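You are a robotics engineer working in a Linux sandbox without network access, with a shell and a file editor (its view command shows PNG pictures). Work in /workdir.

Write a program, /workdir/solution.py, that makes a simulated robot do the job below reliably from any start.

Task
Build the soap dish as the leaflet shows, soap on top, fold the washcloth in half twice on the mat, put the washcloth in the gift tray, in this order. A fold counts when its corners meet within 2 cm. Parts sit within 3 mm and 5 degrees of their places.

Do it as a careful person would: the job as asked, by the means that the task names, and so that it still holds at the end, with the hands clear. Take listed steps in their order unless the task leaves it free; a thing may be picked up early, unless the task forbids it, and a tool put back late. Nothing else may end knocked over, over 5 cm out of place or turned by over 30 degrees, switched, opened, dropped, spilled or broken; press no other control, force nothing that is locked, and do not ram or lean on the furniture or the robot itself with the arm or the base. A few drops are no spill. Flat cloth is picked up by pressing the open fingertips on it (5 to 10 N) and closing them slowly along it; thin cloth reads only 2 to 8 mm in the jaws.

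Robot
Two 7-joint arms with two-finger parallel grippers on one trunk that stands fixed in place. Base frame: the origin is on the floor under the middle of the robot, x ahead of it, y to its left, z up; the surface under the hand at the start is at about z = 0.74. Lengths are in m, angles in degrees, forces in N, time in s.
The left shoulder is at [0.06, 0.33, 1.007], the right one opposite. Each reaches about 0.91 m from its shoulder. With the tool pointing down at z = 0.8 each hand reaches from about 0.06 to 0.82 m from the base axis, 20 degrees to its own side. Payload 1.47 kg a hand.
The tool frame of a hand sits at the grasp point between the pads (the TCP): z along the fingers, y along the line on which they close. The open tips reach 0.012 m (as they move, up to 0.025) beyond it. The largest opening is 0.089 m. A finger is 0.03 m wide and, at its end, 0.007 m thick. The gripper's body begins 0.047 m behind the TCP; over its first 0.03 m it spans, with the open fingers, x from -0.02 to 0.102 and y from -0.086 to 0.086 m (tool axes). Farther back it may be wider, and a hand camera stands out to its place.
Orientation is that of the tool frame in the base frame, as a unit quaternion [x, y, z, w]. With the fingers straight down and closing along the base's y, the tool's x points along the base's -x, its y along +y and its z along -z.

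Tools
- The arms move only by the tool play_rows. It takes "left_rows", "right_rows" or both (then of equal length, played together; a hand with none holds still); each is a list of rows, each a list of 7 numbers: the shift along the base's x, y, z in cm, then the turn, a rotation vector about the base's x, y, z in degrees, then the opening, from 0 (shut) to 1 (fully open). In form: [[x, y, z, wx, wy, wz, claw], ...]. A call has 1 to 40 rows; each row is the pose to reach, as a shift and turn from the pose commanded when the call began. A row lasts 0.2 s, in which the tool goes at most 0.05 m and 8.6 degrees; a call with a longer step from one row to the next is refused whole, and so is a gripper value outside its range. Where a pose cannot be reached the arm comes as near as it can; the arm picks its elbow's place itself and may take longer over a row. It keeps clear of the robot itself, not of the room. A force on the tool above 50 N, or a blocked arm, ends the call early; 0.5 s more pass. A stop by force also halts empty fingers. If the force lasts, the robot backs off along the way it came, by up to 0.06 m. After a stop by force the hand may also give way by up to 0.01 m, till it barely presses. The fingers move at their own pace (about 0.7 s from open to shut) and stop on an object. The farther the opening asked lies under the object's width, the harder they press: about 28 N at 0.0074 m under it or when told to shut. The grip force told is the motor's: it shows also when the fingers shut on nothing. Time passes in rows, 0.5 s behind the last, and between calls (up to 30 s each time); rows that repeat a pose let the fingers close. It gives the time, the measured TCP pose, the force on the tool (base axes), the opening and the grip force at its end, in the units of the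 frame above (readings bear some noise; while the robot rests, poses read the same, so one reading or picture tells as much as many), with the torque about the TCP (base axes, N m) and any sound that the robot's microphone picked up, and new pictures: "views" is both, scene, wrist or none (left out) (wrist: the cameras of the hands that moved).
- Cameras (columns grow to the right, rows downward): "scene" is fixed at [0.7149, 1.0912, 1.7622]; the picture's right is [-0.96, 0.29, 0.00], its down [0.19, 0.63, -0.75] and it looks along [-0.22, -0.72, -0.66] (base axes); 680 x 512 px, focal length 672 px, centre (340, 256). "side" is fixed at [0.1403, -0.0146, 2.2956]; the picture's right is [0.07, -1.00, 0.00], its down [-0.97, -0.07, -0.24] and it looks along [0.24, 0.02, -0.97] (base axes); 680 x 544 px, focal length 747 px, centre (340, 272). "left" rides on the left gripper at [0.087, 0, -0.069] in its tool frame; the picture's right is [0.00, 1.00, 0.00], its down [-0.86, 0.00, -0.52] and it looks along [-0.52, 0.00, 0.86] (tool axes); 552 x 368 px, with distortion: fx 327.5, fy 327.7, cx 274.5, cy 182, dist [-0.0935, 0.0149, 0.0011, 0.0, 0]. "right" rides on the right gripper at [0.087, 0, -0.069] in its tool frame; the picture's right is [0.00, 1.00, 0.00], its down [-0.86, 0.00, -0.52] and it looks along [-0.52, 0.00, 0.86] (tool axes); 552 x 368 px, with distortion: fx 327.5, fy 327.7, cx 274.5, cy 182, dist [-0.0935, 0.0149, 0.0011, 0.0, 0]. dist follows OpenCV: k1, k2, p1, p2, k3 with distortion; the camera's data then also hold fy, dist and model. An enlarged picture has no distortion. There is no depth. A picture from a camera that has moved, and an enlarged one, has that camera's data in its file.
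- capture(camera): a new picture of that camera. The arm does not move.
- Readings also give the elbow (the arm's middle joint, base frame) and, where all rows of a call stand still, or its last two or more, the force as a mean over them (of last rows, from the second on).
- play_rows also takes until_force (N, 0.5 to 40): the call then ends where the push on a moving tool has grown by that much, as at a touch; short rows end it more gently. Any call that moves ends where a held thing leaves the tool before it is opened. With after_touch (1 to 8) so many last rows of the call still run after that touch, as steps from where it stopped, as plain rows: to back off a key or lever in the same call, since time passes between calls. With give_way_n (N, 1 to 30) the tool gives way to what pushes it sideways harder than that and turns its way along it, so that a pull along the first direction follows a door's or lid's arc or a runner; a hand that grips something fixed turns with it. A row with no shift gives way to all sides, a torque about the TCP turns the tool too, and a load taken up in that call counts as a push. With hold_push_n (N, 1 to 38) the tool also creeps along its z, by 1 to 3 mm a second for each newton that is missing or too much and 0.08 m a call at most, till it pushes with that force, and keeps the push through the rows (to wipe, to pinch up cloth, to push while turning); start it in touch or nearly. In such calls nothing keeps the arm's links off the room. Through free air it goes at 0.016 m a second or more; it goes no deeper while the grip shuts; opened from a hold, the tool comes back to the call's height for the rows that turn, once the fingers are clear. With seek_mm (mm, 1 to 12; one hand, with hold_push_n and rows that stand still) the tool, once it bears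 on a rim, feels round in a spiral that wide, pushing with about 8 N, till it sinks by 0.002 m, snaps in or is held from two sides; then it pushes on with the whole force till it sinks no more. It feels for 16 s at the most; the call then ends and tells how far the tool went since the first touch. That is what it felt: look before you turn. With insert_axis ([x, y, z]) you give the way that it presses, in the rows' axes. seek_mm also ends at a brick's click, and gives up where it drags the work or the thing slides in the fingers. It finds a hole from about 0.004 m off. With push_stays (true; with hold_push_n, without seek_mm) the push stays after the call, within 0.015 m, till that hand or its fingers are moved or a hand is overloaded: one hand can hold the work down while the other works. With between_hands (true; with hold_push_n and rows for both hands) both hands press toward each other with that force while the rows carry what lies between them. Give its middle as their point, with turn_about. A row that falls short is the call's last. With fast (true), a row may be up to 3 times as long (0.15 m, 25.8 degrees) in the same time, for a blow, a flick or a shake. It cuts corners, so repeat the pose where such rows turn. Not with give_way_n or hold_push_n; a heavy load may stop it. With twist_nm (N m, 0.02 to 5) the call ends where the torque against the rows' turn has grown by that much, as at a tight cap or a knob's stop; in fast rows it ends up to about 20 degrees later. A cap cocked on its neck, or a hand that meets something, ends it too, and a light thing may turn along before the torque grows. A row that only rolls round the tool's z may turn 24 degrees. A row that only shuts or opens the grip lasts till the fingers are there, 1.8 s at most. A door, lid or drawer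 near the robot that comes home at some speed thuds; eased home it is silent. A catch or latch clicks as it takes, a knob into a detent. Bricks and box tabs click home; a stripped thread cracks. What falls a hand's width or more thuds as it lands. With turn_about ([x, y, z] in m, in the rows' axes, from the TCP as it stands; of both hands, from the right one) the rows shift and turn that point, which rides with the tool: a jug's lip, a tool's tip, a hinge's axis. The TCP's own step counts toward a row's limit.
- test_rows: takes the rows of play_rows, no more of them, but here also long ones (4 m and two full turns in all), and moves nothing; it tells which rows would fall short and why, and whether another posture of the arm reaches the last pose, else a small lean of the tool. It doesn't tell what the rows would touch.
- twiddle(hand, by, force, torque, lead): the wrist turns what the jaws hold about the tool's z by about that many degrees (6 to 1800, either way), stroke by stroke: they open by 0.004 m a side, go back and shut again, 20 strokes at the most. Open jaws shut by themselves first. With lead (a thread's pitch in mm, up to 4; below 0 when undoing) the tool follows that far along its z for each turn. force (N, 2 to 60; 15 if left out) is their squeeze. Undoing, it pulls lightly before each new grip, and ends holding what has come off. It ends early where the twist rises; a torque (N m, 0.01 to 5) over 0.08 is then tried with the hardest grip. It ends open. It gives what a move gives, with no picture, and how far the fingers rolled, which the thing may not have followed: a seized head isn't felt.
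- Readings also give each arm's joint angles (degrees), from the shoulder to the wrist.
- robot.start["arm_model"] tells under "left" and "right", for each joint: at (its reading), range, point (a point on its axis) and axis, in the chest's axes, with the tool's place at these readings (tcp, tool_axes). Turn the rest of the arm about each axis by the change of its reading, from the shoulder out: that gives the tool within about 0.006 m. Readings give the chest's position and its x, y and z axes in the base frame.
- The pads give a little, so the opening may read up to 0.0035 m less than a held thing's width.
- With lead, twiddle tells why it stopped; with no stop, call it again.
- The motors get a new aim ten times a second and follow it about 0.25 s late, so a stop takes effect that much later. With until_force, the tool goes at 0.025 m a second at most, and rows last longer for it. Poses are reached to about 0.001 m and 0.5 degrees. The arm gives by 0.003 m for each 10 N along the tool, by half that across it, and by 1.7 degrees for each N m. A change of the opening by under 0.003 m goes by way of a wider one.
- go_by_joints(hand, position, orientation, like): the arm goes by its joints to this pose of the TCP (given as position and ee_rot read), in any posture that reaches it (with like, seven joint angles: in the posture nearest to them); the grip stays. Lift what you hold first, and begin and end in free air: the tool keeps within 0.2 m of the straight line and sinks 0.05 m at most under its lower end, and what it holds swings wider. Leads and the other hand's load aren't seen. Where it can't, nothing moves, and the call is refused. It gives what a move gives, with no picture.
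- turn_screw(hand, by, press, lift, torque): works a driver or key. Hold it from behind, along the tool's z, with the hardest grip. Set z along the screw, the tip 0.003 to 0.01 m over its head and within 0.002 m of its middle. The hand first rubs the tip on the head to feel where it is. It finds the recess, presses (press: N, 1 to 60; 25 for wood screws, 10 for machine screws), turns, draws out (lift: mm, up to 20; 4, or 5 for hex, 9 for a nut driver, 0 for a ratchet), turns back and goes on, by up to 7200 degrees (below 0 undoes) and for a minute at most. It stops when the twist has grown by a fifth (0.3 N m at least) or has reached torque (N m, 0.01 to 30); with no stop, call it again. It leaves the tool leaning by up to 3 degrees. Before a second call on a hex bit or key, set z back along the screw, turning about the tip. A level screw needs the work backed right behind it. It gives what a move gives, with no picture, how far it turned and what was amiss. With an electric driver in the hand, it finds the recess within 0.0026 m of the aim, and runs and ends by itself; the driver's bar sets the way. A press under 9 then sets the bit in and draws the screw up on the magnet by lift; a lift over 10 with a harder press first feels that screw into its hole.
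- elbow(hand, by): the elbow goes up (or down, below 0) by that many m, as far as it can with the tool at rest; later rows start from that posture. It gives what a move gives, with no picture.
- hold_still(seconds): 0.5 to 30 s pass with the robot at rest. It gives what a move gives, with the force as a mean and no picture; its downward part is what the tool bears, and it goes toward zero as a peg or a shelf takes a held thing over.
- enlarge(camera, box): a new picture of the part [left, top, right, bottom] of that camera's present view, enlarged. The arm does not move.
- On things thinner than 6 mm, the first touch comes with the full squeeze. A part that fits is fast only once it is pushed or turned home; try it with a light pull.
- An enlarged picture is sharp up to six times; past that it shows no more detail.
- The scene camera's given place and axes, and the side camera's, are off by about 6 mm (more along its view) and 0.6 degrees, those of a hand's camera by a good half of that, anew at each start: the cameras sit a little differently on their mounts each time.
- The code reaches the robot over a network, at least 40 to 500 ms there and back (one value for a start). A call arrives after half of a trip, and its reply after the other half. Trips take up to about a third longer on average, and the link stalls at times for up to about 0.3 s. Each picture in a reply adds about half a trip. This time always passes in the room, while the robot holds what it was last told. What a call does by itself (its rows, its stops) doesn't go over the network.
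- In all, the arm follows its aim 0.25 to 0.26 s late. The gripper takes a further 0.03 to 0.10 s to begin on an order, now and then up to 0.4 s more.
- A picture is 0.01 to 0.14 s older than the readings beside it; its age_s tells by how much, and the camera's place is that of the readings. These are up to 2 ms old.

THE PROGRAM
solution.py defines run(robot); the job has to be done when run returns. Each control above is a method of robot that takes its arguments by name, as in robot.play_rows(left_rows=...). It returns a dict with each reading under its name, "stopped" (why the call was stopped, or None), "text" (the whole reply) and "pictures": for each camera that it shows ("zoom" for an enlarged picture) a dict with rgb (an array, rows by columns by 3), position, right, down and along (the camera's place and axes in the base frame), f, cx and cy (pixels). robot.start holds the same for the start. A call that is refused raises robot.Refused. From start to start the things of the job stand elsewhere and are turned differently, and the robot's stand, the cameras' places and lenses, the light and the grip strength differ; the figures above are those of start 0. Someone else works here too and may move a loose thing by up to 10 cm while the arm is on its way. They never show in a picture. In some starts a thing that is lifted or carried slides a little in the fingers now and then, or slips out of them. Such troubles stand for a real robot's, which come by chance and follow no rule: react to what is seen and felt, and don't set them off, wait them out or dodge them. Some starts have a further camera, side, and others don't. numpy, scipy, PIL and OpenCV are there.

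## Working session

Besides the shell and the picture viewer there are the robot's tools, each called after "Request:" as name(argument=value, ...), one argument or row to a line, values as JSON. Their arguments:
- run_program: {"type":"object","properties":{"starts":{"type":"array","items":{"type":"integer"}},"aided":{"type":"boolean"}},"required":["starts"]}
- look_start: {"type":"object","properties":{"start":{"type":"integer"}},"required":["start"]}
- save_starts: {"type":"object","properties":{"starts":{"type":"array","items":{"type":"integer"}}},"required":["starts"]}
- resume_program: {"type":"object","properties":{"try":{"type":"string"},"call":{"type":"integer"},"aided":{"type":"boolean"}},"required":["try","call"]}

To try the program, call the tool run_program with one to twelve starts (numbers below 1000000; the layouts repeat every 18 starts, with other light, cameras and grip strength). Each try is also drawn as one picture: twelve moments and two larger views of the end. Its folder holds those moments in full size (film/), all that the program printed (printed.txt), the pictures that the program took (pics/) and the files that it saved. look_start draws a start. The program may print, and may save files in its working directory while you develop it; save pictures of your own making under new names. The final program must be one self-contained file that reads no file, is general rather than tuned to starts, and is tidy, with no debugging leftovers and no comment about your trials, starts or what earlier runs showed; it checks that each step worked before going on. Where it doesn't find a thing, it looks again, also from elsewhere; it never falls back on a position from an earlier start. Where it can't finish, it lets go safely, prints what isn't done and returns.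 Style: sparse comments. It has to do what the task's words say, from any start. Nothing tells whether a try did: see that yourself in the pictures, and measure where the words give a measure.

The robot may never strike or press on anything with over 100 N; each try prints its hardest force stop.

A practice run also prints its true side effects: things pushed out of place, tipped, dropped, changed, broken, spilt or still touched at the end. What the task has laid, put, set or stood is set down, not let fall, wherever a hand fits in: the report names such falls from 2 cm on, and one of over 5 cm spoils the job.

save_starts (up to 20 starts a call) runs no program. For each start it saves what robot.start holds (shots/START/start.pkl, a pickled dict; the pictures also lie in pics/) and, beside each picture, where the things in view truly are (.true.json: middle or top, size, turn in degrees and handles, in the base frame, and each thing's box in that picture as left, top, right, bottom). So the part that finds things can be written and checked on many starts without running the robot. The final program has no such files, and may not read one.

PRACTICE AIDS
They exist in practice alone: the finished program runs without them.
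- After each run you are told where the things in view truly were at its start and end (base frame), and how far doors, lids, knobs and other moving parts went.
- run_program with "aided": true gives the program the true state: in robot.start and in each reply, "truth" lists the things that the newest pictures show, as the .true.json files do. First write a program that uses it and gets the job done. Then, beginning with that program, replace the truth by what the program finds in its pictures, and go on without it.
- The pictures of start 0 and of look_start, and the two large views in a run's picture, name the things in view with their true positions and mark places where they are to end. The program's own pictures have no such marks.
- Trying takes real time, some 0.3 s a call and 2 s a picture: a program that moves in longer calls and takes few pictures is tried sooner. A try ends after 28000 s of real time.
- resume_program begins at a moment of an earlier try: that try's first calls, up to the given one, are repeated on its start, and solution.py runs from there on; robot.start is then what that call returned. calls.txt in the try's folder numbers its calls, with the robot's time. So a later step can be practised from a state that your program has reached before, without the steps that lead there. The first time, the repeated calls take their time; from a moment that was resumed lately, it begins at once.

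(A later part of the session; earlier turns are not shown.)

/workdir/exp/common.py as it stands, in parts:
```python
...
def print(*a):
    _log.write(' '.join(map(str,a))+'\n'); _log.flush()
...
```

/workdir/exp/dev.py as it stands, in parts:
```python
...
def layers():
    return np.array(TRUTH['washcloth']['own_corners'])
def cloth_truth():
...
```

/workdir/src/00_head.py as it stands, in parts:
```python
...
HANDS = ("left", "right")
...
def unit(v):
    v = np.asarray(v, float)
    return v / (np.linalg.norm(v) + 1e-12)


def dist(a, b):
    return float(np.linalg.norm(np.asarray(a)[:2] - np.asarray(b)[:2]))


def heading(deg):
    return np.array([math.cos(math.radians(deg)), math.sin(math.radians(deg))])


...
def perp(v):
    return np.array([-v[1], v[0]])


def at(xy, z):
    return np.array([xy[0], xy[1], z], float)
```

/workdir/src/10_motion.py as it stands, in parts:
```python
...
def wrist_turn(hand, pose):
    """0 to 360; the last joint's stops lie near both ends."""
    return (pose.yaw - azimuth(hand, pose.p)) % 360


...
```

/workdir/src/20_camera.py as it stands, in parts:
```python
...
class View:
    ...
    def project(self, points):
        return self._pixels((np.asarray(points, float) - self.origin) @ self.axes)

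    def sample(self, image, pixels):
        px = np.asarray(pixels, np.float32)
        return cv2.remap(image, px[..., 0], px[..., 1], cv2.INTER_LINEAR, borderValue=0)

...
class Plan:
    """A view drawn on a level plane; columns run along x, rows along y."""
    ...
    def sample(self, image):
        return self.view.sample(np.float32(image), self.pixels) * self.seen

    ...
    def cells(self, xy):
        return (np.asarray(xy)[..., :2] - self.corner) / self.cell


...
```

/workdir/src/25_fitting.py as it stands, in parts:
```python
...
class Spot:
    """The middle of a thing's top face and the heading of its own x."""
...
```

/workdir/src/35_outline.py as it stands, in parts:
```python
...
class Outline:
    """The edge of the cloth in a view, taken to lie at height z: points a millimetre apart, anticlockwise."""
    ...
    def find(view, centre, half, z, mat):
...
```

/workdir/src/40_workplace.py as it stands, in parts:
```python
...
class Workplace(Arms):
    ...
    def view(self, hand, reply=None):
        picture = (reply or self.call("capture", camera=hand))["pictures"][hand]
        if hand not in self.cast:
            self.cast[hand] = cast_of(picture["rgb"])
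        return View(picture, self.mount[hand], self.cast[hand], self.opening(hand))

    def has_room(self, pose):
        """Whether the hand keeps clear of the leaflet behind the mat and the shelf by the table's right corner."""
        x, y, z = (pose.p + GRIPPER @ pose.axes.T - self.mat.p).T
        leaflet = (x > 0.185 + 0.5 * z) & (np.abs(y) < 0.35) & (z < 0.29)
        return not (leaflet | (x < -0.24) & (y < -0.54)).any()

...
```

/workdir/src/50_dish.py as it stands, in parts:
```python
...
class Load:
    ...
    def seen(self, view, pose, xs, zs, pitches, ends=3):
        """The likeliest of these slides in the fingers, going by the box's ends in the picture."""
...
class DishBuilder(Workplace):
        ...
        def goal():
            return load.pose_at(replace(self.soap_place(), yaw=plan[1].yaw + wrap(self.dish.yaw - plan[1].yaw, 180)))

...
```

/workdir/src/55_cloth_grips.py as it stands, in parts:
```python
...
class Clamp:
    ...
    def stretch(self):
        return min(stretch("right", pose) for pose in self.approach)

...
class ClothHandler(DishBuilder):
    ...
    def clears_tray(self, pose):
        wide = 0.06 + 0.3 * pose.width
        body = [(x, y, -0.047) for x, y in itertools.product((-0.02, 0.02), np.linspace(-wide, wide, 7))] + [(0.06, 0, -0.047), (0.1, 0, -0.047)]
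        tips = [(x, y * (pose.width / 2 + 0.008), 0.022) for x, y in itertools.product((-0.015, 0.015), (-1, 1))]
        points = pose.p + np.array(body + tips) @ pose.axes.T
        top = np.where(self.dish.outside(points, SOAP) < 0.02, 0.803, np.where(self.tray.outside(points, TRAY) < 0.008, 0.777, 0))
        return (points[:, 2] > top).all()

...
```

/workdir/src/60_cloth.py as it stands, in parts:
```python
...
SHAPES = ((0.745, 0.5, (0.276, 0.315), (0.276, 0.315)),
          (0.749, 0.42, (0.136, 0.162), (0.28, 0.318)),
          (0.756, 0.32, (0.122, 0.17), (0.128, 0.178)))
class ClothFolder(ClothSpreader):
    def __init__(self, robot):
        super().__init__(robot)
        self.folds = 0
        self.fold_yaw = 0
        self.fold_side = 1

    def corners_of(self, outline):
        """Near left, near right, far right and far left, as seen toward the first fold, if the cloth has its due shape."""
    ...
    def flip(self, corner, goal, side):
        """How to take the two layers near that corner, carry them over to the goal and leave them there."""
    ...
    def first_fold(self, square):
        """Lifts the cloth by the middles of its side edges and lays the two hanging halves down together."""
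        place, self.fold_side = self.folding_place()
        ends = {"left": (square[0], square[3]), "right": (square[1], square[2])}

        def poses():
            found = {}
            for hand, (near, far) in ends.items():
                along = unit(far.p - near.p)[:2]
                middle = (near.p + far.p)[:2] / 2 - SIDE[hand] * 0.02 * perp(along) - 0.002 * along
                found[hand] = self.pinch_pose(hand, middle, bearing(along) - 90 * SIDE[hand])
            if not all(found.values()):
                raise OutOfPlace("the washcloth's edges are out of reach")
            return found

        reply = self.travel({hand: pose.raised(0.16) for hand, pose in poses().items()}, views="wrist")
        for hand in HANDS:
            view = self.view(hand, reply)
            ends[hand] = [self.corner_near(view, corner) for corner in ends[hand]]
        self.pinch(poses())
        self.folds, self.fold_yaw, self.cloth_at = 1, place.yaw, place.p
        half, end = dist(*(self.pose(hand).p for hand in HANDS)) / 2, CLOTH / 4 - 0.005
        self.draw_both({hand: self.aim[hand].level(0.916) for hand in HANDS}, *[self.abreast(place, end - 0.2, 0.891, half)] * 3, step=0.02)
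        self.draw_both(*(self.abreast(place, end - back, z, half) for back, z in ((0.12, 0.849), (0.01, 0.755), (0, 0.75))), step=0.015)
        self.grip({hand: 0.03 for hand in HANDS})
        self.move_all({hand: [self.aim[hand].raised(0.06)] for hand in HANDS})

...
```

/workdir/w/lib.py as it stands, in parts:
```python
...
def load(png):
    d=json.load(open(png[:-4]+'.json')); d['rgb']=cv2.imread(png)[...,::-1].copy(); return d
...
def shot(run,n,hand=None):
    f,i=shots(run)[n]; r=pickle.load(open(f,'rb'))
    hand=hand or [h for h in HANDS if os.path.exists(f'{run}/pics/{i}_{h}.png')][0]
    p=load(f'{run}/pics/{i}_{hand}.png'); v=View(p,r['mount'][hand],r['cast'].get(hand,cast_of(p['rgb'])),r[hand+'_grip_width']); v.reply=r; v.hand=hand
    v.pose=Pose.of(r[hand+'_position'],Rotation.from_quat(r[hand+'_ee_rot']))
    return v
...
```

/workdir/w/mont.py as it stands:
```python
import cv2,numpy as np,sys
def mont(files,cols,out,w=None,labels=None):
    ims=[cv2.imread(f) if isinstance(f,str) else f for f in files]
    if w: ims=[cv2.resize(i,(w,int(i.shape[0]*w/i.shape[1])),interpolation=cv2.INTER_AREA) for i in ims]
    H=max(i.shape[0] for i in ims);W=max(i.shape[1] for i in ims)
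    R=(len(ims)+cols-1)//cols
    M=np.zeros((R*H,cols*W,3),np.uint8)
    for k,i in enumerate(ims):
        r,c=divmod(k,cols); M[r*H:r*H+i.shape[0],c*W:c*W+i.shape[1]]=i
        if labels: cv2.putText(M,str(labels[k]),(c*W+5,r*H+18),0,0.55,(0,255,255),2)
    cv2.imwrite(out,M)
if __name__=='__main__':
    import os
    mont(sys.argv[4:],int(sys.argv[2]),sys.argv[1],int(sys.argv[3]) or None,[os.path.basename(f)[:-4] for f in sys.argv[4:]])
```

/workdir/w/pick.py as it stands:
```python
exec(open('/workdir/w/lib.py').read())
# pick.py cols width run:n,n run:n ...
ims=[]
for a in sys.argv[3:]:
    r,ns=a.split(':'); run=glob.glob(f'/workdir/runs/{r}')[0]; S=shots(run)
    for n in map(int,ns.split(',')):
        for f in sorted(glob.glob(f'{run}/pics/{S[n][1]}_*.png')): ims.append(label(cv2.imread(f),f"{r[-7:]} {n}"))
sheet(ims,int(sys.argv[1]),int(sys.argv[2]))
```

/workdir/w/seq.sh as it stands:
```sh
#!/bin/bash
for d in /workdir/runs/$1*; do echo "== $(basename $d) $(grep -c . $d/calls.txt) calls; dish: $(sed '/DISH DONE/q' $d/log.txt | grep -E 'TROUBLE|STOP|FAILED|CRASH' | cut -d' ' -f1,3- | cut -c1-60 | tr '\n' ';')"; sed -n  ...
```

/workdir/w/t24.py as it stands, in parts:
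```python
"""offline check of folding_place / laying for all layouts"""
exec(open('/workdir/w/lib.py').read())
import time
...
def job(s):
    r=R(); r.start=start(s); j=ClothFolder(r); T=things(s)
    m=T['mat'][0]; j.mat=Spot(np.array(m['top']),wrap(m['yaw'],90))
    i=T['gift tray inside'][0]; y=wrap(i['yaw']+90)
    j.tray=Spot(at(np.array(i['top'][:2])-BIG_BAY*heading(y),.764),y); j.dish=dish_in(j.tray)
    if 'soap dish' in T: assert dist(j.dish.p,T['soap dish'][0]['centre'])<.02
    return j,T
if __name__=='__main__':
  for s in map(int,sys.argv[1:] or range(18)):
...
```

View /workdir/w/a.png

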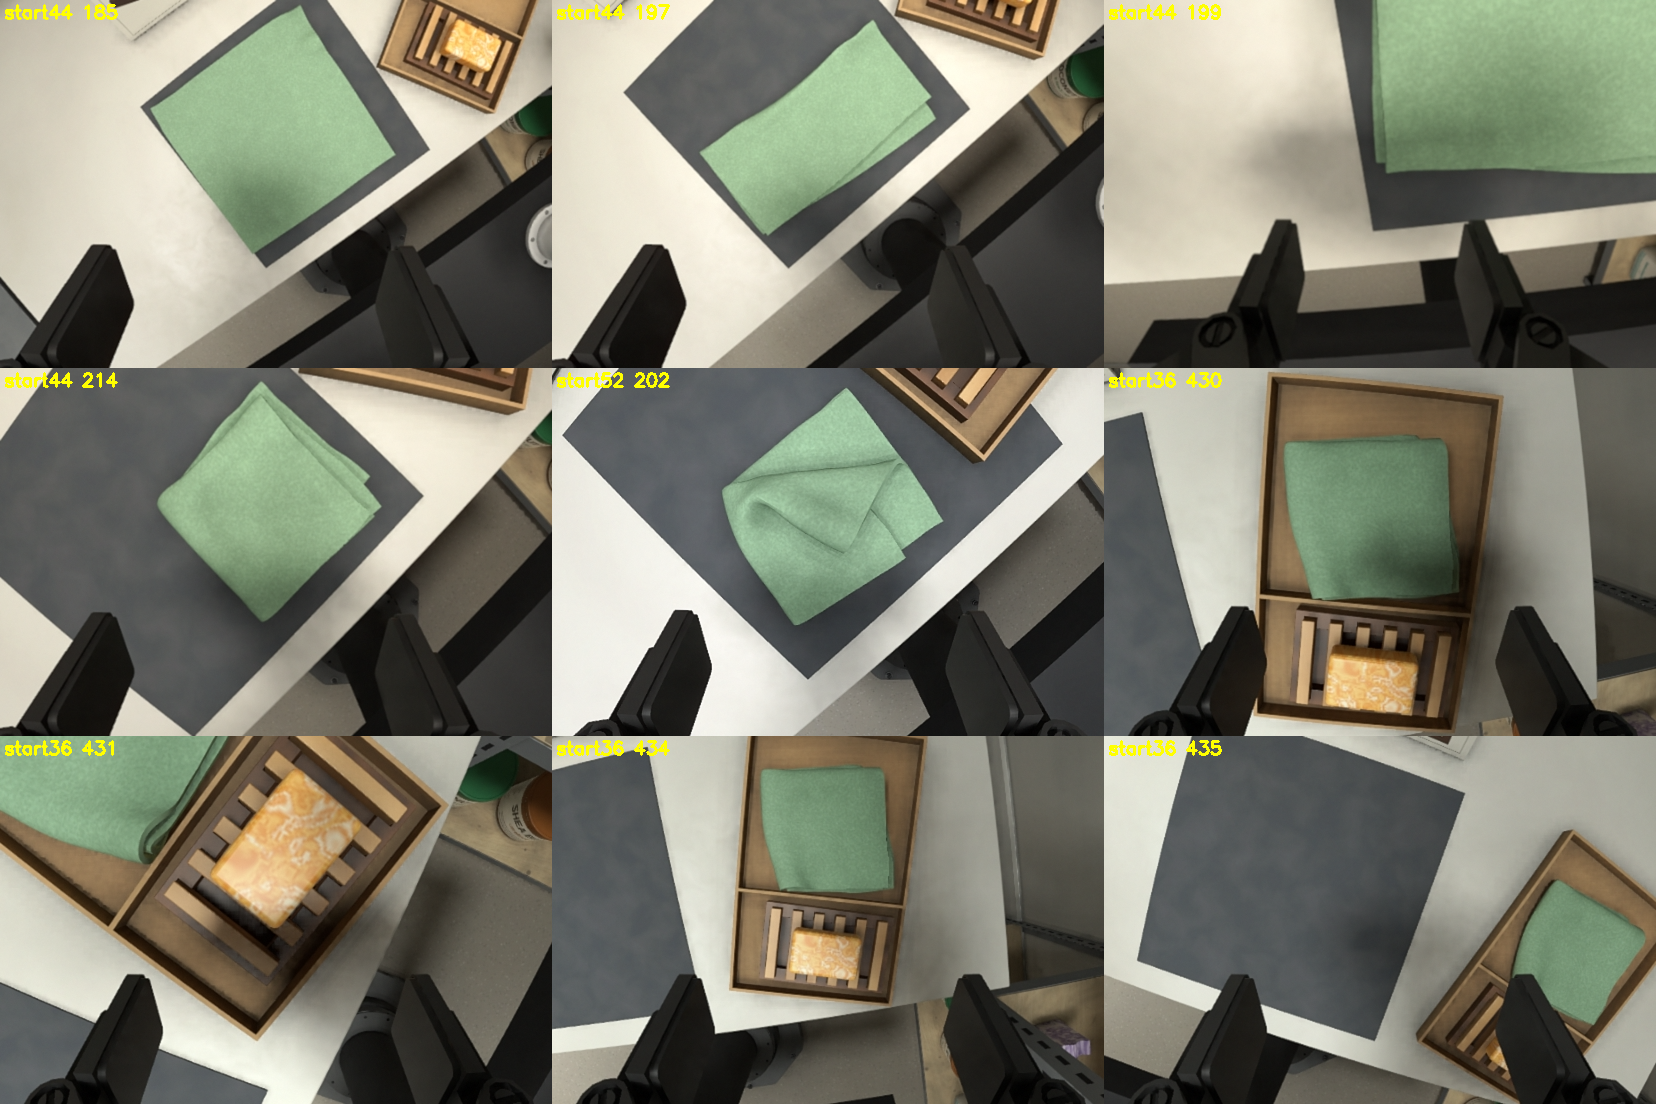

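```bash
cd /workdir && sed -n '/^class View/,$p' src/20_camera.py | head -90; cat > w/t30.py <<'E'
exec(open('/workdir/w/lib.py').read())
import re
def samples():
    out=[]
    for run in sorted(glob.glob('/workdir/runs/071*')+glob.glob('/workdir/runs/08*')):
        for l in open(run+'/log.txt'):
            m=re.match(r'#(\d+) t\d+ STATE ([12]) True (.*)',l)
            if m and m[3].strip(): out.append((run,int(m[1]),int(m[2]),m[3]))
    return out
if __name__=='__main__':
    D=[]
    for run,n,folds,txt in samples():
        st=pickle.load(open(f'{run}/state{n}.pkl','rb')); v=shot(run,n); mat=Spot(**st['mat'])
        o=Outline.find(v,st['cloth_at'],0.4,SHAPES[folds][0],mat)
        c=np.array([t for t in v.reply['truth'] if t['name']=='washcloth'][0]['own_corners'])
        del v.reply
        D.append(dict(run=run[-11:],n=n,folds=folds,txt=txt,view=v,outline=o,true=c,yaw=st['fold_yaw'],side=st['fold_side'],order=st.get('order')))
    pickle.dump(D,open('/workdir/w/folds.pkl','wb')); print(len(D))
E
time python3 w/t30.py
```

```text
class View:
    """A picture with its camera; mount is the correction (shift, turn) to the camera's stated place."""

    def __init__(self, picture, mount, cast, width):
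        self.rgb = np.ascontiguousarray(picture["rgb"])
        self.stated = np.array(picture["position"], float), Rotation.from_matrix(
            np.array([picture["right"], picture["down"], picture["along"]], float).T).as_matrix()
        self.k = np.array([[picture["f"], 0, picture["cx"]], [0, picture.get("fy", picture["f"]), picture["cy"]], [0, 0, 1]])
        self.dist = np.array(picture.get("dist", np.zeros(5)), float)
        self.log = cv2.GaussianBlur(np.log(self.rgb.astype(np.float32) + 25), (0, 0), 0.6)
        self.remount(mount)
        self.clear = np.ones(self.rgb.shape[:2], np.uint8)
        self._mask_fingers(width)
        smooth = cv2.GaussianBlur(self.rgb.astype(np.float32), (0, 0), 0.7)
        red, yellow = np.moveaxis(chroma(smooth) - cast, -1, 0)
        self.warm = ramp(red + yellow, 0.1, 0.24) * ramp(red, -0.1, -0.04) * ramp(smooth[..., 0], 30, 50)
        self.green = ramp(yellow - red, 0.14, 0.28) * ramp(-red, 0.07, 0.14) * ramp(smooth[..., 1], 15, 30)
        self.bright = ramp(smooth[..., 1], 115, 165)

    def remount(self, mount):
        origin, axes = self.stated
        self.origin = origin + axes @ mount[:3]
        self.axes = axes @ Rotation.from_rotvec(mount[3:]).as_matrix()

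    def _mask_fingers(self, width):
        turn = Rotation.from_euler("y", -CAMERA_TILT, degrees=True).apply([[0, 1, 0], [-1, 0, 0], [0, 0, 1]])
        for side in (-1, 1):
            for near, far, thick in ((tip_length(width) + 0.002, -0.018, 0.012), (-0.018, -0.04, 0.03)):
                box = np.array(list(itertools.product((-0.018, 0.018), side * (width / 2 + np.array([-0.003, thick])), (near, far))))
                px = self._pixels((box - CAMERA_AT) @ turn.T)
                cv2.fillConvexPoly(self.clear, cv2.convexHull(px.astype(np.int32)), 0)

    def _pixels(self, q):
        depth = np.maximum(q[..., 2], 1e-3)
        x, y = np.clip(q[..., 0] / depth, -2, 2), np.clip(q[..., 1] / depth, -2, 2)
        k1, k2, p1, p2, k3 = self.dist
        r = x * x + y * y
        s = 1 + r * (k1 + r * (k2 + r * k3))
        u = x * s + 2 * p1 * x * y + p2 * (r + 2 * x * x)
        v = y * s + p1 * (r + 2 * y * y) + 2 * p2 * x * y
        return np.stack([self.k[0, 0] * u + self.k[0, 2], self.k[1, 1] * v + self.k[1, 2]], -1) - 0.5

    def project(self, points):
        return self._pixels((np.asarray(points, float) - self.origin) @ self.axes)

    def sample(self, image, pixels):
        px = np.asarray(pixels, np.float32)
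        return cv2.remap(image, px[..., 0], px[..., 1], cv2.INTER_LINEAR, borderValue=0)

    def sees(self, points, margin=3):
        u, v = np.moveaxis(np.rint(self.project(points)).astype(int), -1, 0)
        rows, cols = self.clear.shape
        inside = (u >= margin) & (u < cols - margin) & (v >= margin) & (v < rows - margin)
        return inside & (self.clear[np.clip(v, 0, rows - 1), np.clip(u, 0, cols - 1)] > 0)


class Plan:
    """A view drawn on a level plane; columns run along x, rows along y."""

    def __init__(self, view, centre, half, z, cell=0.001):
        self.view, self.cell, self.z = view, cell, z
        half = np.broadcast_to(half, 2)
        self.corner = np.asarray(centre)[:2] - half
        x, y = np.meshgrid(*(self.corner[i] + cell * np.arange(int(2 * half[i] / cell)) for i in range(2)))
        self.points = np.stack([x, y, np.full_like(x, z)], -1)
        self.pixels = view.project(self.points)
        self.seen = view.sees(self.points)
        self.warm, self.green, bright = (self.sample(image) for image in (view.warm, view.green, view.bright))
        grey = np.maximum(self.seen - self.warm - self.green, 0)
        self.pale, self.dark = grey * bright, grey * (1 - bright)

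    def sample(self, image):
        return self.view.sample(np.float32(image), self.pixels) * self.seen

    def xy(self, cells):
        return self.corner + np.asarray(cells, float) * self.cell

    def cells(self, xy):
        return (np.asarray(xy)[..., :2] - self.corner) / self.cell


def chroma(rgb):
    """Logs of red over green and of green over blue."""
    log = np.log(rgb.astype(np.float32) + 2)
    return log[..., :2] - log[..., 1:]


def cast_of(rgb):
    """The chroma that this camera gives to grey."""
    rgb = cv2.blur(rgb, (5, 5))[::3, ::3].reshape(-1, 3)
121
real	0m21.182s
user	0m17.189s
sys	0m5.005s
```

```bash
cd /workdir && cat > w/t31.py <<'E'
exec(open('/workdir/w/lib.py').read())
D=pickle.load(open('/workdir/w/folds.pkl','rb'))
def inset(view,corner,along,inward,z,dbg=False):
    depths,slopes,runs=np.arange(0,0.06,0.0005),np.linspace(-0.25,0.25,21),np.linspace(0.015,0.06,31)
    d=depths[:,None,None]+slopes[None,:,None]*runs
    pts=at(corner,z)+(runs+0.012)[:,None]*at(along,0)+d[...,None]*at(inward,0)
    px=view.project(pts).reshape(-1,len(runs),2)
    n=np.diff(view.project([at(corner,z),at(corner[:2]+0.05*along,z)]),axis=0)[0]; n=perp(unit(n))*1.6
    img=np.ascontiguousarray(view.log[...,1])
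    bend=(view.sample(img,px+n)+view.sample(img,px-n)-2*view.sample(img,px)).reshape(d.shape)
    s=np.minimum(bend[...,:16].mean(-1),bend[...,15:].mean(-1))
    s=s*(d.min(-1)>0.004)
    return depths,s.max(1),slopes[s.argmax(1)]
rows=[]
for q in D:
    j=ClothFolder.__new__(ClothFolder); j.fold_yaw=q['yaw']; j.folds=q['folds']
    c=j.corners_of(q['outline'])
    if not c: continue
    for i in ((0,1) if q['folds']==1 else (int(q['side']<0),)):
        k=c[i].p; e1=unit(c[1-i].p-k)[:2]; e2=unit(c[3-i].p-k)[:2]
        t=q['true'][np.argsort([dist(p,k) for p in q['true']])[:2*q['folds']]]
        loc=np.array([np.linalg.solve(np.c_[e1,e2],p[:2]-k[:2]) for p in t])*1000
        top=loc[t[:,2].argmax()]; spread=max(dist(a,b) for a in t for b in t)*1000
        out=[]
        for al,inw in ((e2,e1),(e1,e2)):
            dp,s,sl=inset(q['view'],k,al,inw,SHAPES[q['folds']][0]+0.004*q['folds'])
            pk=[m for m in range(1,len(s)-1) if s[m]>0.012 and s[m]>=s[max(m-4,0):m+5].max()]
            out.append(' '.join(f"{dp[m]*1000:.0f}:{s[m]*1000:.0f}" for m in pk if dp[m]>.008))
        rows.append((q['folds'],spread,f"{q['run'][1:3]}/{q['run'][-2:]} {q['n']:3d} f{q['folds']} sp {spread:3.0f} top {top[0]:3.0f},{top[1]:3.0f} | {out[0]:28s}| {out[1]}"))
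for f,sp,r in sorted(rows):
    if f==2 or sp>9 or len(r)>70: print(r[:130])
E
python3 w/t31.py
```

```text
71/25 396 f1 sp   1 top   3,  3 |                             | 25:15 46:13
71/22 437 f1 sp   1 top   3,  2 | 19:13 32:12                 | 41:16 58:16
71/25 367 f1 sp   1 top   1,  1 | 21:12 26:13 43:15 58:16     | 12:19 52:13
71/25 381 f1 sp   1 top   1,  1 | 26:16 42:14 58:15           | 12:19 30:12
71/25 411 f1 sp   1 top   1,  1 | 21:14 26:14 42:17 58:17     | 11:19 30:12 56:12
80/48 387 f1 sp   1 top   5,  1 | 14:14 33:13                 | 41:14 52:13 58:17
71/22 318 f1 sp   2 top   2,  2 |                             | 26:15 56:12
80/36 210 f1 sp   2 top   3,  1 | 34:16                       | 21:12 27:17 42:16
71/22 318 f1 sp   3 top   2,  1 | 26:15 42:17 58:13           | 12:15 22:13
71/25 283 f1 sp   3 top   0,  3 | 24:17 40:14 54:15           | 16:15 26:13
80/36 225 f1 sp   4 top   4,  3 |                             | 40:15 58:13
80/48 413 f1 sp   4 top   2,  1 | 20:12 32:13 56:14           | 36:13 44:15 48:13
71/25 283 f1 sp   4 top   1, -0 |                             | 25:13 46:14
71/25 594 f1 sp   4 top   4,  3 | 12:17 34:13 53:12 56:13     | 10:19 15:13 28:15
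71/25 381 f1 sp   4 top   2,  2 |                             | 18:13 26:14
80/52 185 f1 sp   5 top   1, -1 | 13:15 27:12 32:14           | 26:13 42:19 58:16
71/25 576 f1 sp   5 top   2,  3 | 12:14 30:13 58:13           | 26:16 48:14
71/22 424 f1 sp   6 top   4,  1 | 34:13                       | 25:17 42:13 57:14
80/52 276 f1 sp   6 top   2, -0 | 36:13 49:13                 | 33:12 56:13 59:12
80/48 280 f1 sp   6 top   3,  1 | 22:13 34:12                 | 36:14 46:14
80/48 539 f1 sp   7 top   2, -0 | 38:13 50:13                 | 34:13 55:13
80/44 197 f1 sp  30 top  -8, 29 |                             | 13:19 26:97
80/41 367 f2 sp   7 top   8,  2 |                             | 
80/41 392 f2 sp  10 top   9,  1 | 48:13                       | 
71/32 328 f2 sp  10 top  11,  4 | 8:72 43:13 58:13            | 
80/41 379 f2 sp  10 top   5,  1 |                             | 
80/41 681 f2 sp  11 top   8,  5 |                             | 
80/41 405 f2 sp  11 top  10, -0 | 11:111 42:12                | 
80/36 244 f2 sp  11 top  11,  5 | 9:119                       | 
71/22 476 f2 sp  12 top  13,  2 | 10:130 28:13                | 
80/52 345 f2 sp  12 top   8,  6 |                             | 
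80/52 365 f2 sp  12 top  11,  4 |                             | 
71/27 225 f2 sp  12 top  11,  4 |                             | 
71/22 453 f2 sp  12 top  12,  6 | 35:14                       | 58:12
80/52 309 f2 sp  12 top   8,  6 |                             | 12:12
80/52 294 f2 sp  12 top  10,  8 | 16:12                       | 
80/48 558 f2 sp  12 top  12,  6 |                             | 
80/42 249 f2 sp  13 top  13,  3 | 13:85                       | 
80/42 262 f2 sp  13 top  10,  2 | 10:94                       | 
80/36 277 f2 sp  13 top  11,  2 | 10:137                      | 
71/32 517 f2 sp  13 top  16,  4 | 16:79                       | 
80/41 849 f2 sp  13 top   9, -2 | 10:81 20:15 44:12           | 
80/36 293 f2 sp  13 top  13,  1 | 12:166 52:12 56:12          | 
80/52 383 f2 sp  13 top  11,  3 | 9:153                       | 
80/52 325 f2 sp  13 top   8,  6 |                             | 12:13
80/41 707 f2 sp  13 top   9,  2 |                             | 52:12
80/36 261 f2 sp  13 top   8,  3 | 8:124                       | 
80/41 837 f2 sp  13 top  12,  6 | 10:88 58:13                 | 54:12
80/37 265 f2 sp  13 top   8,  6 |                             | 
80/41 695 f2 sp  14 top   4,  2 |                             | 38:12
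71/35 283 f2 sp  14 top  13,  1 | 10:72                       | 
80/36 401 f2 sp  14 top  12,  2 | 12:94 32:12                 | 
71/22 460 f2 sp  14 top  10, -0 | 36:14                       | 54:14 59:13
71/35 272 f2 sp  14 top  14,  3 | 10:56                       | 
80/48 584 f2 sp  15 top  16, -2 | 12:171                      | 
80/52 485 f2 sp  15 top  14,  6 | 14:160                      | 33:13 54:13
71/22 333 f2 sp  15 top  13,  7 | 15:145 49:14                | 30:13 41:13
80/42 278 f2 sp  15 top  12, -0 |                             | 
80/41 864 f2 sp  15 top  10, 13 | 32:13 52:13                 | 8:162 26:13 36:13 47:12
71/21 316 f2 sp  15 top  16,  4 | 10:36 12:34                 | 
80/38 551 f2 sp  15 top  13,  4 | 12:88                       | 
71/35 291 f2 sp  15 top  12, -0 | 9:89 18:13                  | 
71/25 300 f2 sp  15 top  14,  4 | 10:108                      | 39:15
80/38 580 f2 sp  15 top   5,  4 | 35:14                       | 36:14 48:15
80/38 379 f2 sp  16 top  15,  5 | 12:63                       | 50:12
80/36 430 f2 sp  16 top  10,  4 | 38:15                       | 37:17
71/25 430 f2 sp  16 top  14,  6 | 21:12                       | 10:15 20:209 24:27 37:12 44:15 52:14 56:17
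71/31 345 f2 sp  16 top  16,  5 | 14:65                       | 
80/37 249 f2 sp  16 top   7,  1 |                             | 
71/35 305 f2 sp  16 top  12,  3 | 45:13                       | 
80/38 565 f2 sp  16 top   9,  1 | 8:97                        | 
71/22 340 f2 sp  16 top  13,  5 | 12:58 48:12                 | 41:13
71/32 199 f2 sp  16 top  13,  2 | 10:77 36:13                 | 
80/48 570 f2 sp  17 top  15,  3 | 14:172                      | 
80/52 470 f2 sp  17 top  16,  7 | 16:148 49:13                | 54:13
71/27 254 f2 sp  17 top  12,  3 | 10:71                       | 
80/36 415 f2 sp  17 top   8, -2 | 26:14 40:12 53:12           | 38:12
80/41 719 f2 sp  17 top  10,  1 | 10:101                      | 
80/48 296 f2 sp  17 top  14,  8 | 10:118                      | 24:12 40:12 47:12 55:16
71/27 234 f2 sp  17 top  12,  0 | 9:86                        | 
80/37 236 f2 sp  17 top  10,  4 |                             | 13:12
80/38 393 f2 sp  17 top  16, -2 | 13:79                       | 
71/21 338 f2 sp  18 top  16,  2 | 11:133                      | 55:15
71/21 325 f2 sp  18 top  14, -7 | 12:46 22:15                 | 
71/29 266 f2 sp  18 top   8,  3 | 46:12                       | 
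80/52 501 f2 sp  19 top  14,  3 | 10:123                      | 
71/32 338 f2 sp  19 top  10, -1 | 43:15 57:13                 | 
80/48 308 f2 sp  20 top  15,  4 | 13:150 54:13                | 21:14 44:15 48:12 53:16
80/48 430 f2 sp  20 top  18,  7 | 13:41 18:116 45:14 54:13    | 38:12 44:14 54:15
71/27 240 f2 sp  21 top   7, -6 |                             | 
71/29 348 f2 sp  22 top  18,  4 | 14:87                       | 
80/38 407 f2 sp  23 top  21, -4 | 19:94                       | 43:12
80/48 320 f2 sp  24 top  19,  2 | 17:163 46:14                | 8:12 34:12 42:16 50:17
71/29 356 f2 sp  26 top  13, -2 | 10:100                      | 
80/48 442 f2 sp  26 top  21,  2 | 20:166 49:15                | 42:13 50:18
71/29 369 f2 sp  26 top  18, -1 | 14:100                      | 
80/48 333 f2 sp  28 top  26,  1 | 13:12 23:130 56:13          | 41:14 46:14
80/48 455 f2 sp  29 top  24, -0 | 22:155 52:13                | 40:13 47:13
80/44 228 f2 sp  30 top   9,  1 | 10:123                      | 
80/38 421 f2 sp  33 top  30,-10 | 26:99                       | 
80/44 214 f2 sp  37 top  14,  3 | 14:62                       | 
80/44 246 f2 sp  39 top   6,  1 |                             | 
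80/52 202 f2 sp  49 top  48, -6 | 40:18 56:12                 | 43:14 48:20 53:17
```

```bash
cd /workdir && for s in 36 37 38 41 42 48 52; do sed -n '/DISH DONE/,$p' runs/080_start$s/log.txt | awk -v s=$s 'function g(){match($0,/along \[[^]]*\] across \[[^]]*\]/); r=substr($0,RSTART,RLENGTH); gsub(/along |across |,/,"",r); return r} /STATE 1/{n=0} /STATE 2/{cur=g(); if(p){print s, $1, "n"n, pre, "|", h, op, "|", cur; p=0} if(c){print s,$1,"   CLAMP",pre,"|",h,op,"|",cur; c=0} pre=cur} / pull /{p=1;n++} /PROBE hitched|PROBE shut/{h=g(); match($0,/\] 0.0[0-9]*/); op=substr($0,RSTART+2,RLENGTH-2)} /PROBE shut/{c=1}' | grep -E "n1|CLAMP"; done; grep -h -B6 "REOPEN 1" runs/080_start4[18]/log.txt | grep -E "sides|place|REOPEN|TRUE" | cut -c1-160; grep -h " place " runs/080_start4[18]/log.txt | cut -c1-100
```

```text
36 #261 n1 [0 9 11 1] [0 -3 1 3] | [0 10 11 1] [0 -3 1 3] 0.0122 | [0 9 13 4] [0 -6 -4 -1]
36 #415 n1 [0 12 9 -2] [0 -1 -3 -2] | [0 11 9 -2] [0 0 -3 -3] 0.0085 | [0 14 13 2] [0 -5 -11 -12]
36 #430    CLAMP [0 14 13 2] [0 -5 -11 -12] | [0 12 10 -1] [0 -7 -9 -8] 0.0104 | [0 14 12 4] [0 -1 -10 -9]
37 #249 n1 [0 12 17 8] [0 -1 2 4] | [0 13 17 9] [0 -1 2 4] 0.0094 | [0 10 16 8] [0 -5 -3 -2]
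37 #265    CLAMP [0 10 16 8] [0 -5 -3 -2] | [0 8 13 6] [0 -5 -3 -1] 0.0099 | [0 10 13 9] [0 -3 -1 5]
38 #393 n1 [0 1 -1 -14] [0 0 -6 -3] | [0 2 0 -12] [0 -1 -6 -4] 0.0078 | [0 5 4 -11] [0 -1 -6 -9]
38 #565 n1 [0 15 12 1] [0 0 -1 1] | [0 15 13 2] [0 0 0 1] 0.0108 | [0 15 14 4] [0 -5 -7 -8]
38 #580    CLAMP [0 15 14 4] [0 -5 -7 -8] | [0 12 10 -2] [0 -6 -6 -11] 0.01 | [0 13 12 8] [0 -5 -9 -7]
41 #379 n1 [0 2 4 -3] [0 -3 -3 -3] | [0 5 7 2] [0 -1 -1 0] 0.0112 | [0 8 10 4] [0 -3 -3 -3]
41 #695 n1 [0 10 10 3] [0 -1 3 6] | [0 11 11 5] [0 -1 3 6] 0.0122 | [0 12 14 7] [0 -5 -2 -1]
41 #849 n1 [0 6 6 -6] [0 -2 5 4] | [0 6 6 -5] [0 -2 5 4] 0.0085 | [0 10 13 2] [0 -6 1 -3]
41 #864    CLAMP [0 10 13 2] [0 -6 1 -3] | [0 6 7 -3] [0 -6 1 2] 0.0104 | [0 8 11 3] [0 -4 1 10]
42 #262 n1 [0 5 8 -5] [0 -2 -4 -2] | [0 5 8 -5] [0 -2 -5 -2] 0.0127 | [0 8 10 -1] [0 -5 -8 -5]
42 #278    CLAMP [0 8 10 -1] [0 -5 -8 -5] | [0 6 8 -3] [0 -6 -8 -6] 0.0105 | [0 10 13 4] [0 -4 -6 -8]
48 #308 n1 [0 3 -2 -13] [0 -2 -5 3] | [0 4 -1 -11] [0 -1 -4 3] 0.0082 | [0 4 0 -16] [0 -2 -6 -2]
48 #442 n1 [0 9 5 -11] [0 -2 -6 0] | [0 10 6 -12] [0 -2 -6 -3] 0.0082 | [0 9 3 -17] [0 -3 -7 -5]
48 #570 n1 [0 9 7 -3] [0 -2 -6 0] | [0 11 10 0] [0 0 -4 1] 0.008 | [0 9 7 -8] [0 -5 -9 -5]
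48 #584    CLAMP [0 9 7 -8] [0 -5 -9 -5] | [0 7 3 -12] [0 -4 -6 -10] 0.0092 | [0 12 12 -2] [0 4 1 0]
52 #217 n1 [0 7 6 -41] [0 -1 -2 -8] | [0 7 6 -42] [0 -1 -2 -7] 0.007 | [0 7 7 -59] [0 0 0 -22]
52 #309 n1 [0 9 7 -2] [0 -2 -2 4] | [0 9 7 -1] [0 -2 -2 4] 0.0087 | [0 12 10 3] [0 -1 -3 3]
52 #485 n1 [0 9 10 -5] [0 -1 -2 4] | [0 9 10 -5] [0 -1 -2 4] 0.0117 | [0 10 12 -1] [0 -3 -5 1]
52 #501    CLAMP [0 10 12 -1] [0 -3 -5 1] | [0 9 11 -3] [0 -4 -3 -5] 0.0097 | [0 10 19 6] [0 1 1 4]
   TRUE [[526, -171, 756], [526, -174, 743], [528, 121, 743], [526, 123, 749]] open 0.52 top 0.758 d01 3 d23 3 d02 292 d13 297 d03 294 d12 295
#324 t689 sides 1 [0.148 0.298 0.149 0.297] 0.9308
#324 t689 REOPEN 1 the washcloth lies badly for the second fold
   TRUE [[433, -64, 753], [473, 220, 750], [481, 221, 743], [432, -65, 747]] open 0.51 top 0.76 d01 287 d23 290 d02 289 d13 288 d03 1 d12 8
#387 t972 sides 1 [0.15 0.293 0.149 0.304] 0.9688
#387 t972 REOPEN 1 the washcloth lies badly for the second fold
#312 t641 place <592.2,-29.5,742.0 y0.1 s0.00> -1 0.6778
#338 t729 place <592.2,-29.5,742.0 y0.1 s0.00> -1 0.6778
#350 t770 place <592.2,-29.5,742.0 y0.1 s0.00> -1 0.6778
#650 t1431 place <592.2,-29.5,742.0 y0.1 s0.00> -1 0.6778
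#663 t1472 place <592.2,-29.5,742.0 y0.1 s0.00> -1 0.6778
#809 t1794 place <592.2,-29.5,742.0 y0.1 s0.00> -1 0.6778
#820 t1834 place <592.2,-29.5,742.0 y0.1 s0.00> -1 0.6778
#269 t634 place <522.1,70.2,742.0 y-10.0 s0.00> -1 2.168
#280 t675 place <522.1,70.2,742.0 y-10.0 s0.00> -1 2.168
#376 t931 place <522.1,70.2,742.0 y-10.0 s0.00> -1 2.168
#402 t1023 place <522.1,70.2,742.0 y-10.0 s0.00> -1 2.168
#413 t1064 place <522.1,70.2,742.0 y-10.0 s0.00> -1 2.168
#526 t1358 place <522.1,70.2,742.0 y-10.0 s0.00> -1 2.168
#539 t1402 place <522.1,70.2,742.0 y-10.0 s0.00> -1 2.168
```

```bash
cd /workdir && cat > w/t32.py <<'E'
exec(open('/workdir/w/lib.py').read())
D=pickle.load(open('/workdir/w/folds.pkl','rb'))
def inset(o,view,corner):
    plan=Plan(view,corner.p,0.1,o.z+0.004)
    inside=cv2.fillPoly(np.zeros(plan.seen.shape,np.uint8),[np.int32(plan.cells(o.points).round())],1)
    depth=ndimage.distance_transform_edt(inside)*plan.cell
    gap=1.6*np.linalg.norm(view.origin-corner.p)/view.k[0,0]
    spots=plan.points[(depth>0.006)&(np.linalg.norm(plan.points-corner.p,axis=-1)<0.07)]
    img=plan.sample(view.log[...,1]); best=np.zeros(len(spots))
    for a in range(0,180,6):
        along=np.linspace(-.012,.012,13)[:,None]*heading(a)
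        line=lambda k: view.sample(img,plan.cells(spots[:,None,:2]+along+k*gap*perp(heading(a))))
        bend=line(-1)+line(1)-2*line(0)
        best=np.maximum(best,np.minimum(bend[:,:7].mean(1),bend[:,6:].mean(1)))
    d=depth[(depth>0.006)&(np.linalg.norm(plan.points-corner.p,axis=-1)<0.07)]
    return [ (np.sort(d[best>t])[-4] if (best>t).sum()>4 else 0)*1000 for t in (.04,.05,.06)], best[d>.024].max()*1000
rows=[]
for q in D:
    j=ClothFolder.__new__(ClothFolder); j.fold_yaw=q['yaw']; j.folds=q['folds']
    c=j.corners_of(q['outline'])
    if not c: continue
    for i in ((0,1) if q['folds']==1 else (int(q['side']<0),)):
        k=c[i].p
        t=q['true'][np.argsort([dist(p,k) for p in q['true']])[:2*q['folds']]]
        spread=max(dist(a,b) for a in t for b in t)*1000
        d,m=inset(q['outline'],q['view'],c[i])
        rows.append((q['folds'],spread,max(d),f"{q['run'][1:3]}/{q['run'][-2:]} {q['n']:3d} f{q['folds']} sp {spread:3.0f} top {dist(t[t[:,2].argmax()],k)*1000:3.0f} | {np.round(d).astype(int)} {m:.0f}"))
for f,sp,d,r in sorted(rows):
    if sp>19 or d>(14.5 if f==2 else 8): print(r[:130])
E
time python3 w/t32.py
```

```text
80/41 663 f1 sp   3 top   5 | [9 0 0] 19
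80/44 197 f1 sp  30 top  30 | [27 27 27] 126
80/41 849 f2 sp  13 top  10 | [15 15 15] 20
80/41 837 f2 sp  13 top  14 | [15 15 15] 18
71/35 283 f2 sp  14 top  13 | [15 15 15] 14
80/36 401 f2 sp  14 top  13 | [16 16 16] 22
71/35 272 f2 sp  14 top  15 | [16 16 16] 16
71/22 333 f2 sp  15 top  16 | [15 15 15] 20
71/21 316 f2 sp  15 top  16 | [19 18 18] 13
71/25 300 f2 sp  15 top  14 | [17 16 16] 18
71/25 430 f2 sp  16 top  16 | [47 47 47] 231
71/31 345 f2 sp  16 top  17 | [15 15 15] 18
80/52 470 f2 sp  17 top  18 | [15 15 15] 21
80/36 415 f2 sp  17 top   8 | [15 15 15] 25
80/48 296 f2 sp  17 top  16 | [15 15 15] 22
71/21 325 f2 sp  18 top  16 | [16 16 15] 13
71/32 338 f2 sp  19 top  10 | [9 9 7] 20
80/48 308 f2 sp  20 top  15 | [16 16 16] 24
80/48 430 f2 sp  20 top  20 | [19 18 18] 22
71/27 240 f2 sp  21 top  10 | [11 11 11] 12
71/29 348 f2 sp  22 top  19 | [23 23 23] 18
80/38 407 f2 sp  23 top  21 | [19 19 19] 17
80/48 320 f2 sp  24 top  19 | [20 20 20] 22
71/29 356 f2 sp  26 top  14 | [20 20 20] 19
80/48 442 f2 sp  26 top  21 | [22 22 22] 21
71/29 369 f2 sp  26 top  18 | [15 15 15] 17
80/48 333 f2 sp  28 top  26 | [23 23 23] 24
80/48 455 f2 sp  29 top  24 | [25 25 25] 158
80/44 228 f2 sp  30 top   9 | [17 17 17] 18
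80/38 421 f2 sp  33 top  31 | [25 25 25] 95
80/44 214 f2 sp  37 top  14 | [23 23 21] 16
80/44 246 f2 sp  39 top   6 | [8 7 7] 18
80/52 202 f2 sp  49 top  49 | [50 50 50] 157
real	0m25.493s
user	0m24.836s
sys	0m0.790s
```

```bash
cd /workdir && cat > w/t33.py <<'E'
exec(open('/workdir/w/t24.py').read().split("if __name__")[0])
D=pickle.load(open('/workdir/w/folds.pkl','rb'))
for q in D:
    if (q['run'][-2:],q['n']) not in (('41',324),('48',387),('41',350),('48',413)): continue
    j,T=job(int(q['run'][-2:])%18); j.fold_yaw=q['yaw']; j.folds=1; side=q['side']
    c=j.corners_of(q['outline']); goal,corner=c[:2][::side]
    scoop,arc,away=j.flip(corner.p,goal.p,side); poses=scoop.extremes+arc[1::2]+away[2:]
    for h in HANDS: print(q['run'],q['n'],h,[round(stretch(h,p),3) for p in poses],[round(wrist_turn(h,p)) for p in poses[::3]],[int(j.clears_tray(p)) for p in poses],[int(j.has_room(p)) for p in poses])
E
python3 w/t33.py; python3 w/pick.py 4 480 080_start41:$(python3 - <<'E'
import re
print(','.join([m[1] for l in open('/workdir/runs/080_start41/log.txt') for m in [re.match(r'#(\d+) t\d+ STATE 0',l)] if m and 405<int(m[1])<650][:16]))
E
)
```

```text
080_start41 324 left [0.463, 0.454, 0.512, 0.493, 0.506, 0.565, 0.63, 0.692, 0.719, 0.747, 0.784, 0.791] [201, 206, 217, 225] [1, 1, 1, 1, 1, 1, 1, 1, 1, 1, 1, 1] [1, 1, 1, 1, 1, 1, 1, 1, 1, 1, 1, 1]
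080_start41 324 right [0.616, 0.636, 0.546, 0.594, 0.584, 0.525, 0.476, 0.44, 0.432, 0.429, 0.428, 0.431] [138, 141, 151, 162] [1, 1, 1, 1, 1, 1, 1, 1, 1, 1, 1, 1] [1, 1, 1, 1, 1, 1, 1, 1, 1, 1, 1, 1]
080_start41 350 left [0.465, 0.456, 0.514, 0.495, 0.508, 0.566, 0.631, 0.695, 0.721, 0.749, 0.786, 0.793] [202, 207, 217, 225] [1, 1, 1, 1, 1, 1, 1, 1, 1, 1, 1, 1] [1, 1, 1, 1, 1, 1, 1, 1, 1, 1, 1, 1]
080_start41 350 right [0.612, 0.632, 0.542, 0.59, 0.581, 0.523, 0.474, 0.438, 0.43, 0.427, 0.427, 0.429] [138, 141, 151, 162] [1, 1, 1, 1, 1, 1, 1, 1, 1, 1, 1, 1] [1, 1, 1, 1, 1, 1, 1, 1, 1, 1, 1, 1]
080_start48 387 left [0.39, 0.389, 0.41, 0.409, 0.417, 0.452, 0.498, 0.548, 0.572, 0.597, 0.631, 0.638] [185, 192, 205, 216] [1, 1, 1, 1, 1, 1, 1, 1, 1, 1, 1, 1] [1, 1, 1, 1, 1, 1, 1, 1, 1, 1, 1, 1]
080_start48 387 right [0.649, 0.689, 0.557, 0.617, 0.606, 0.523, 0.445, 0.377, 0.354, 0.337, 0.318, 0.317] [121, 123, 130, 139] [1, 1, 1, 1, 1, 1, 1, 1, 1, 1, 1, 1] [1, 1, 1, 1, 1, 1, 1, 1, 1, 1, 1, 1]
080_start48 413 left [0.394, 0.395, 0.409, 0.411, 0.419, 0.45, 0.493, 0.541, 0.563, 0.588, 0.621, 0.628] [183, 189, 203, 214] [1, 1, 1, 1, 1, 1, 1, 1, 1, 1, 1, 1] [1, 1, 1, 1, 1, 1, 1, 1, 1, 1, 1, 1]
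080_start48 413 right [0.657, 0.698, 0.564, 0.624, 0.612, 0.527, 0.446, 0.375, 0.351, 0.333, 0.312, 0.31] [120, 122, 128, 137] [1, 1, 1, 1, 1, 1, 1, 1, 1, 1, 1, 1] [1, 1, 1, 1, 1, 1, 1, 1, 1, 1, 1, 1]
```

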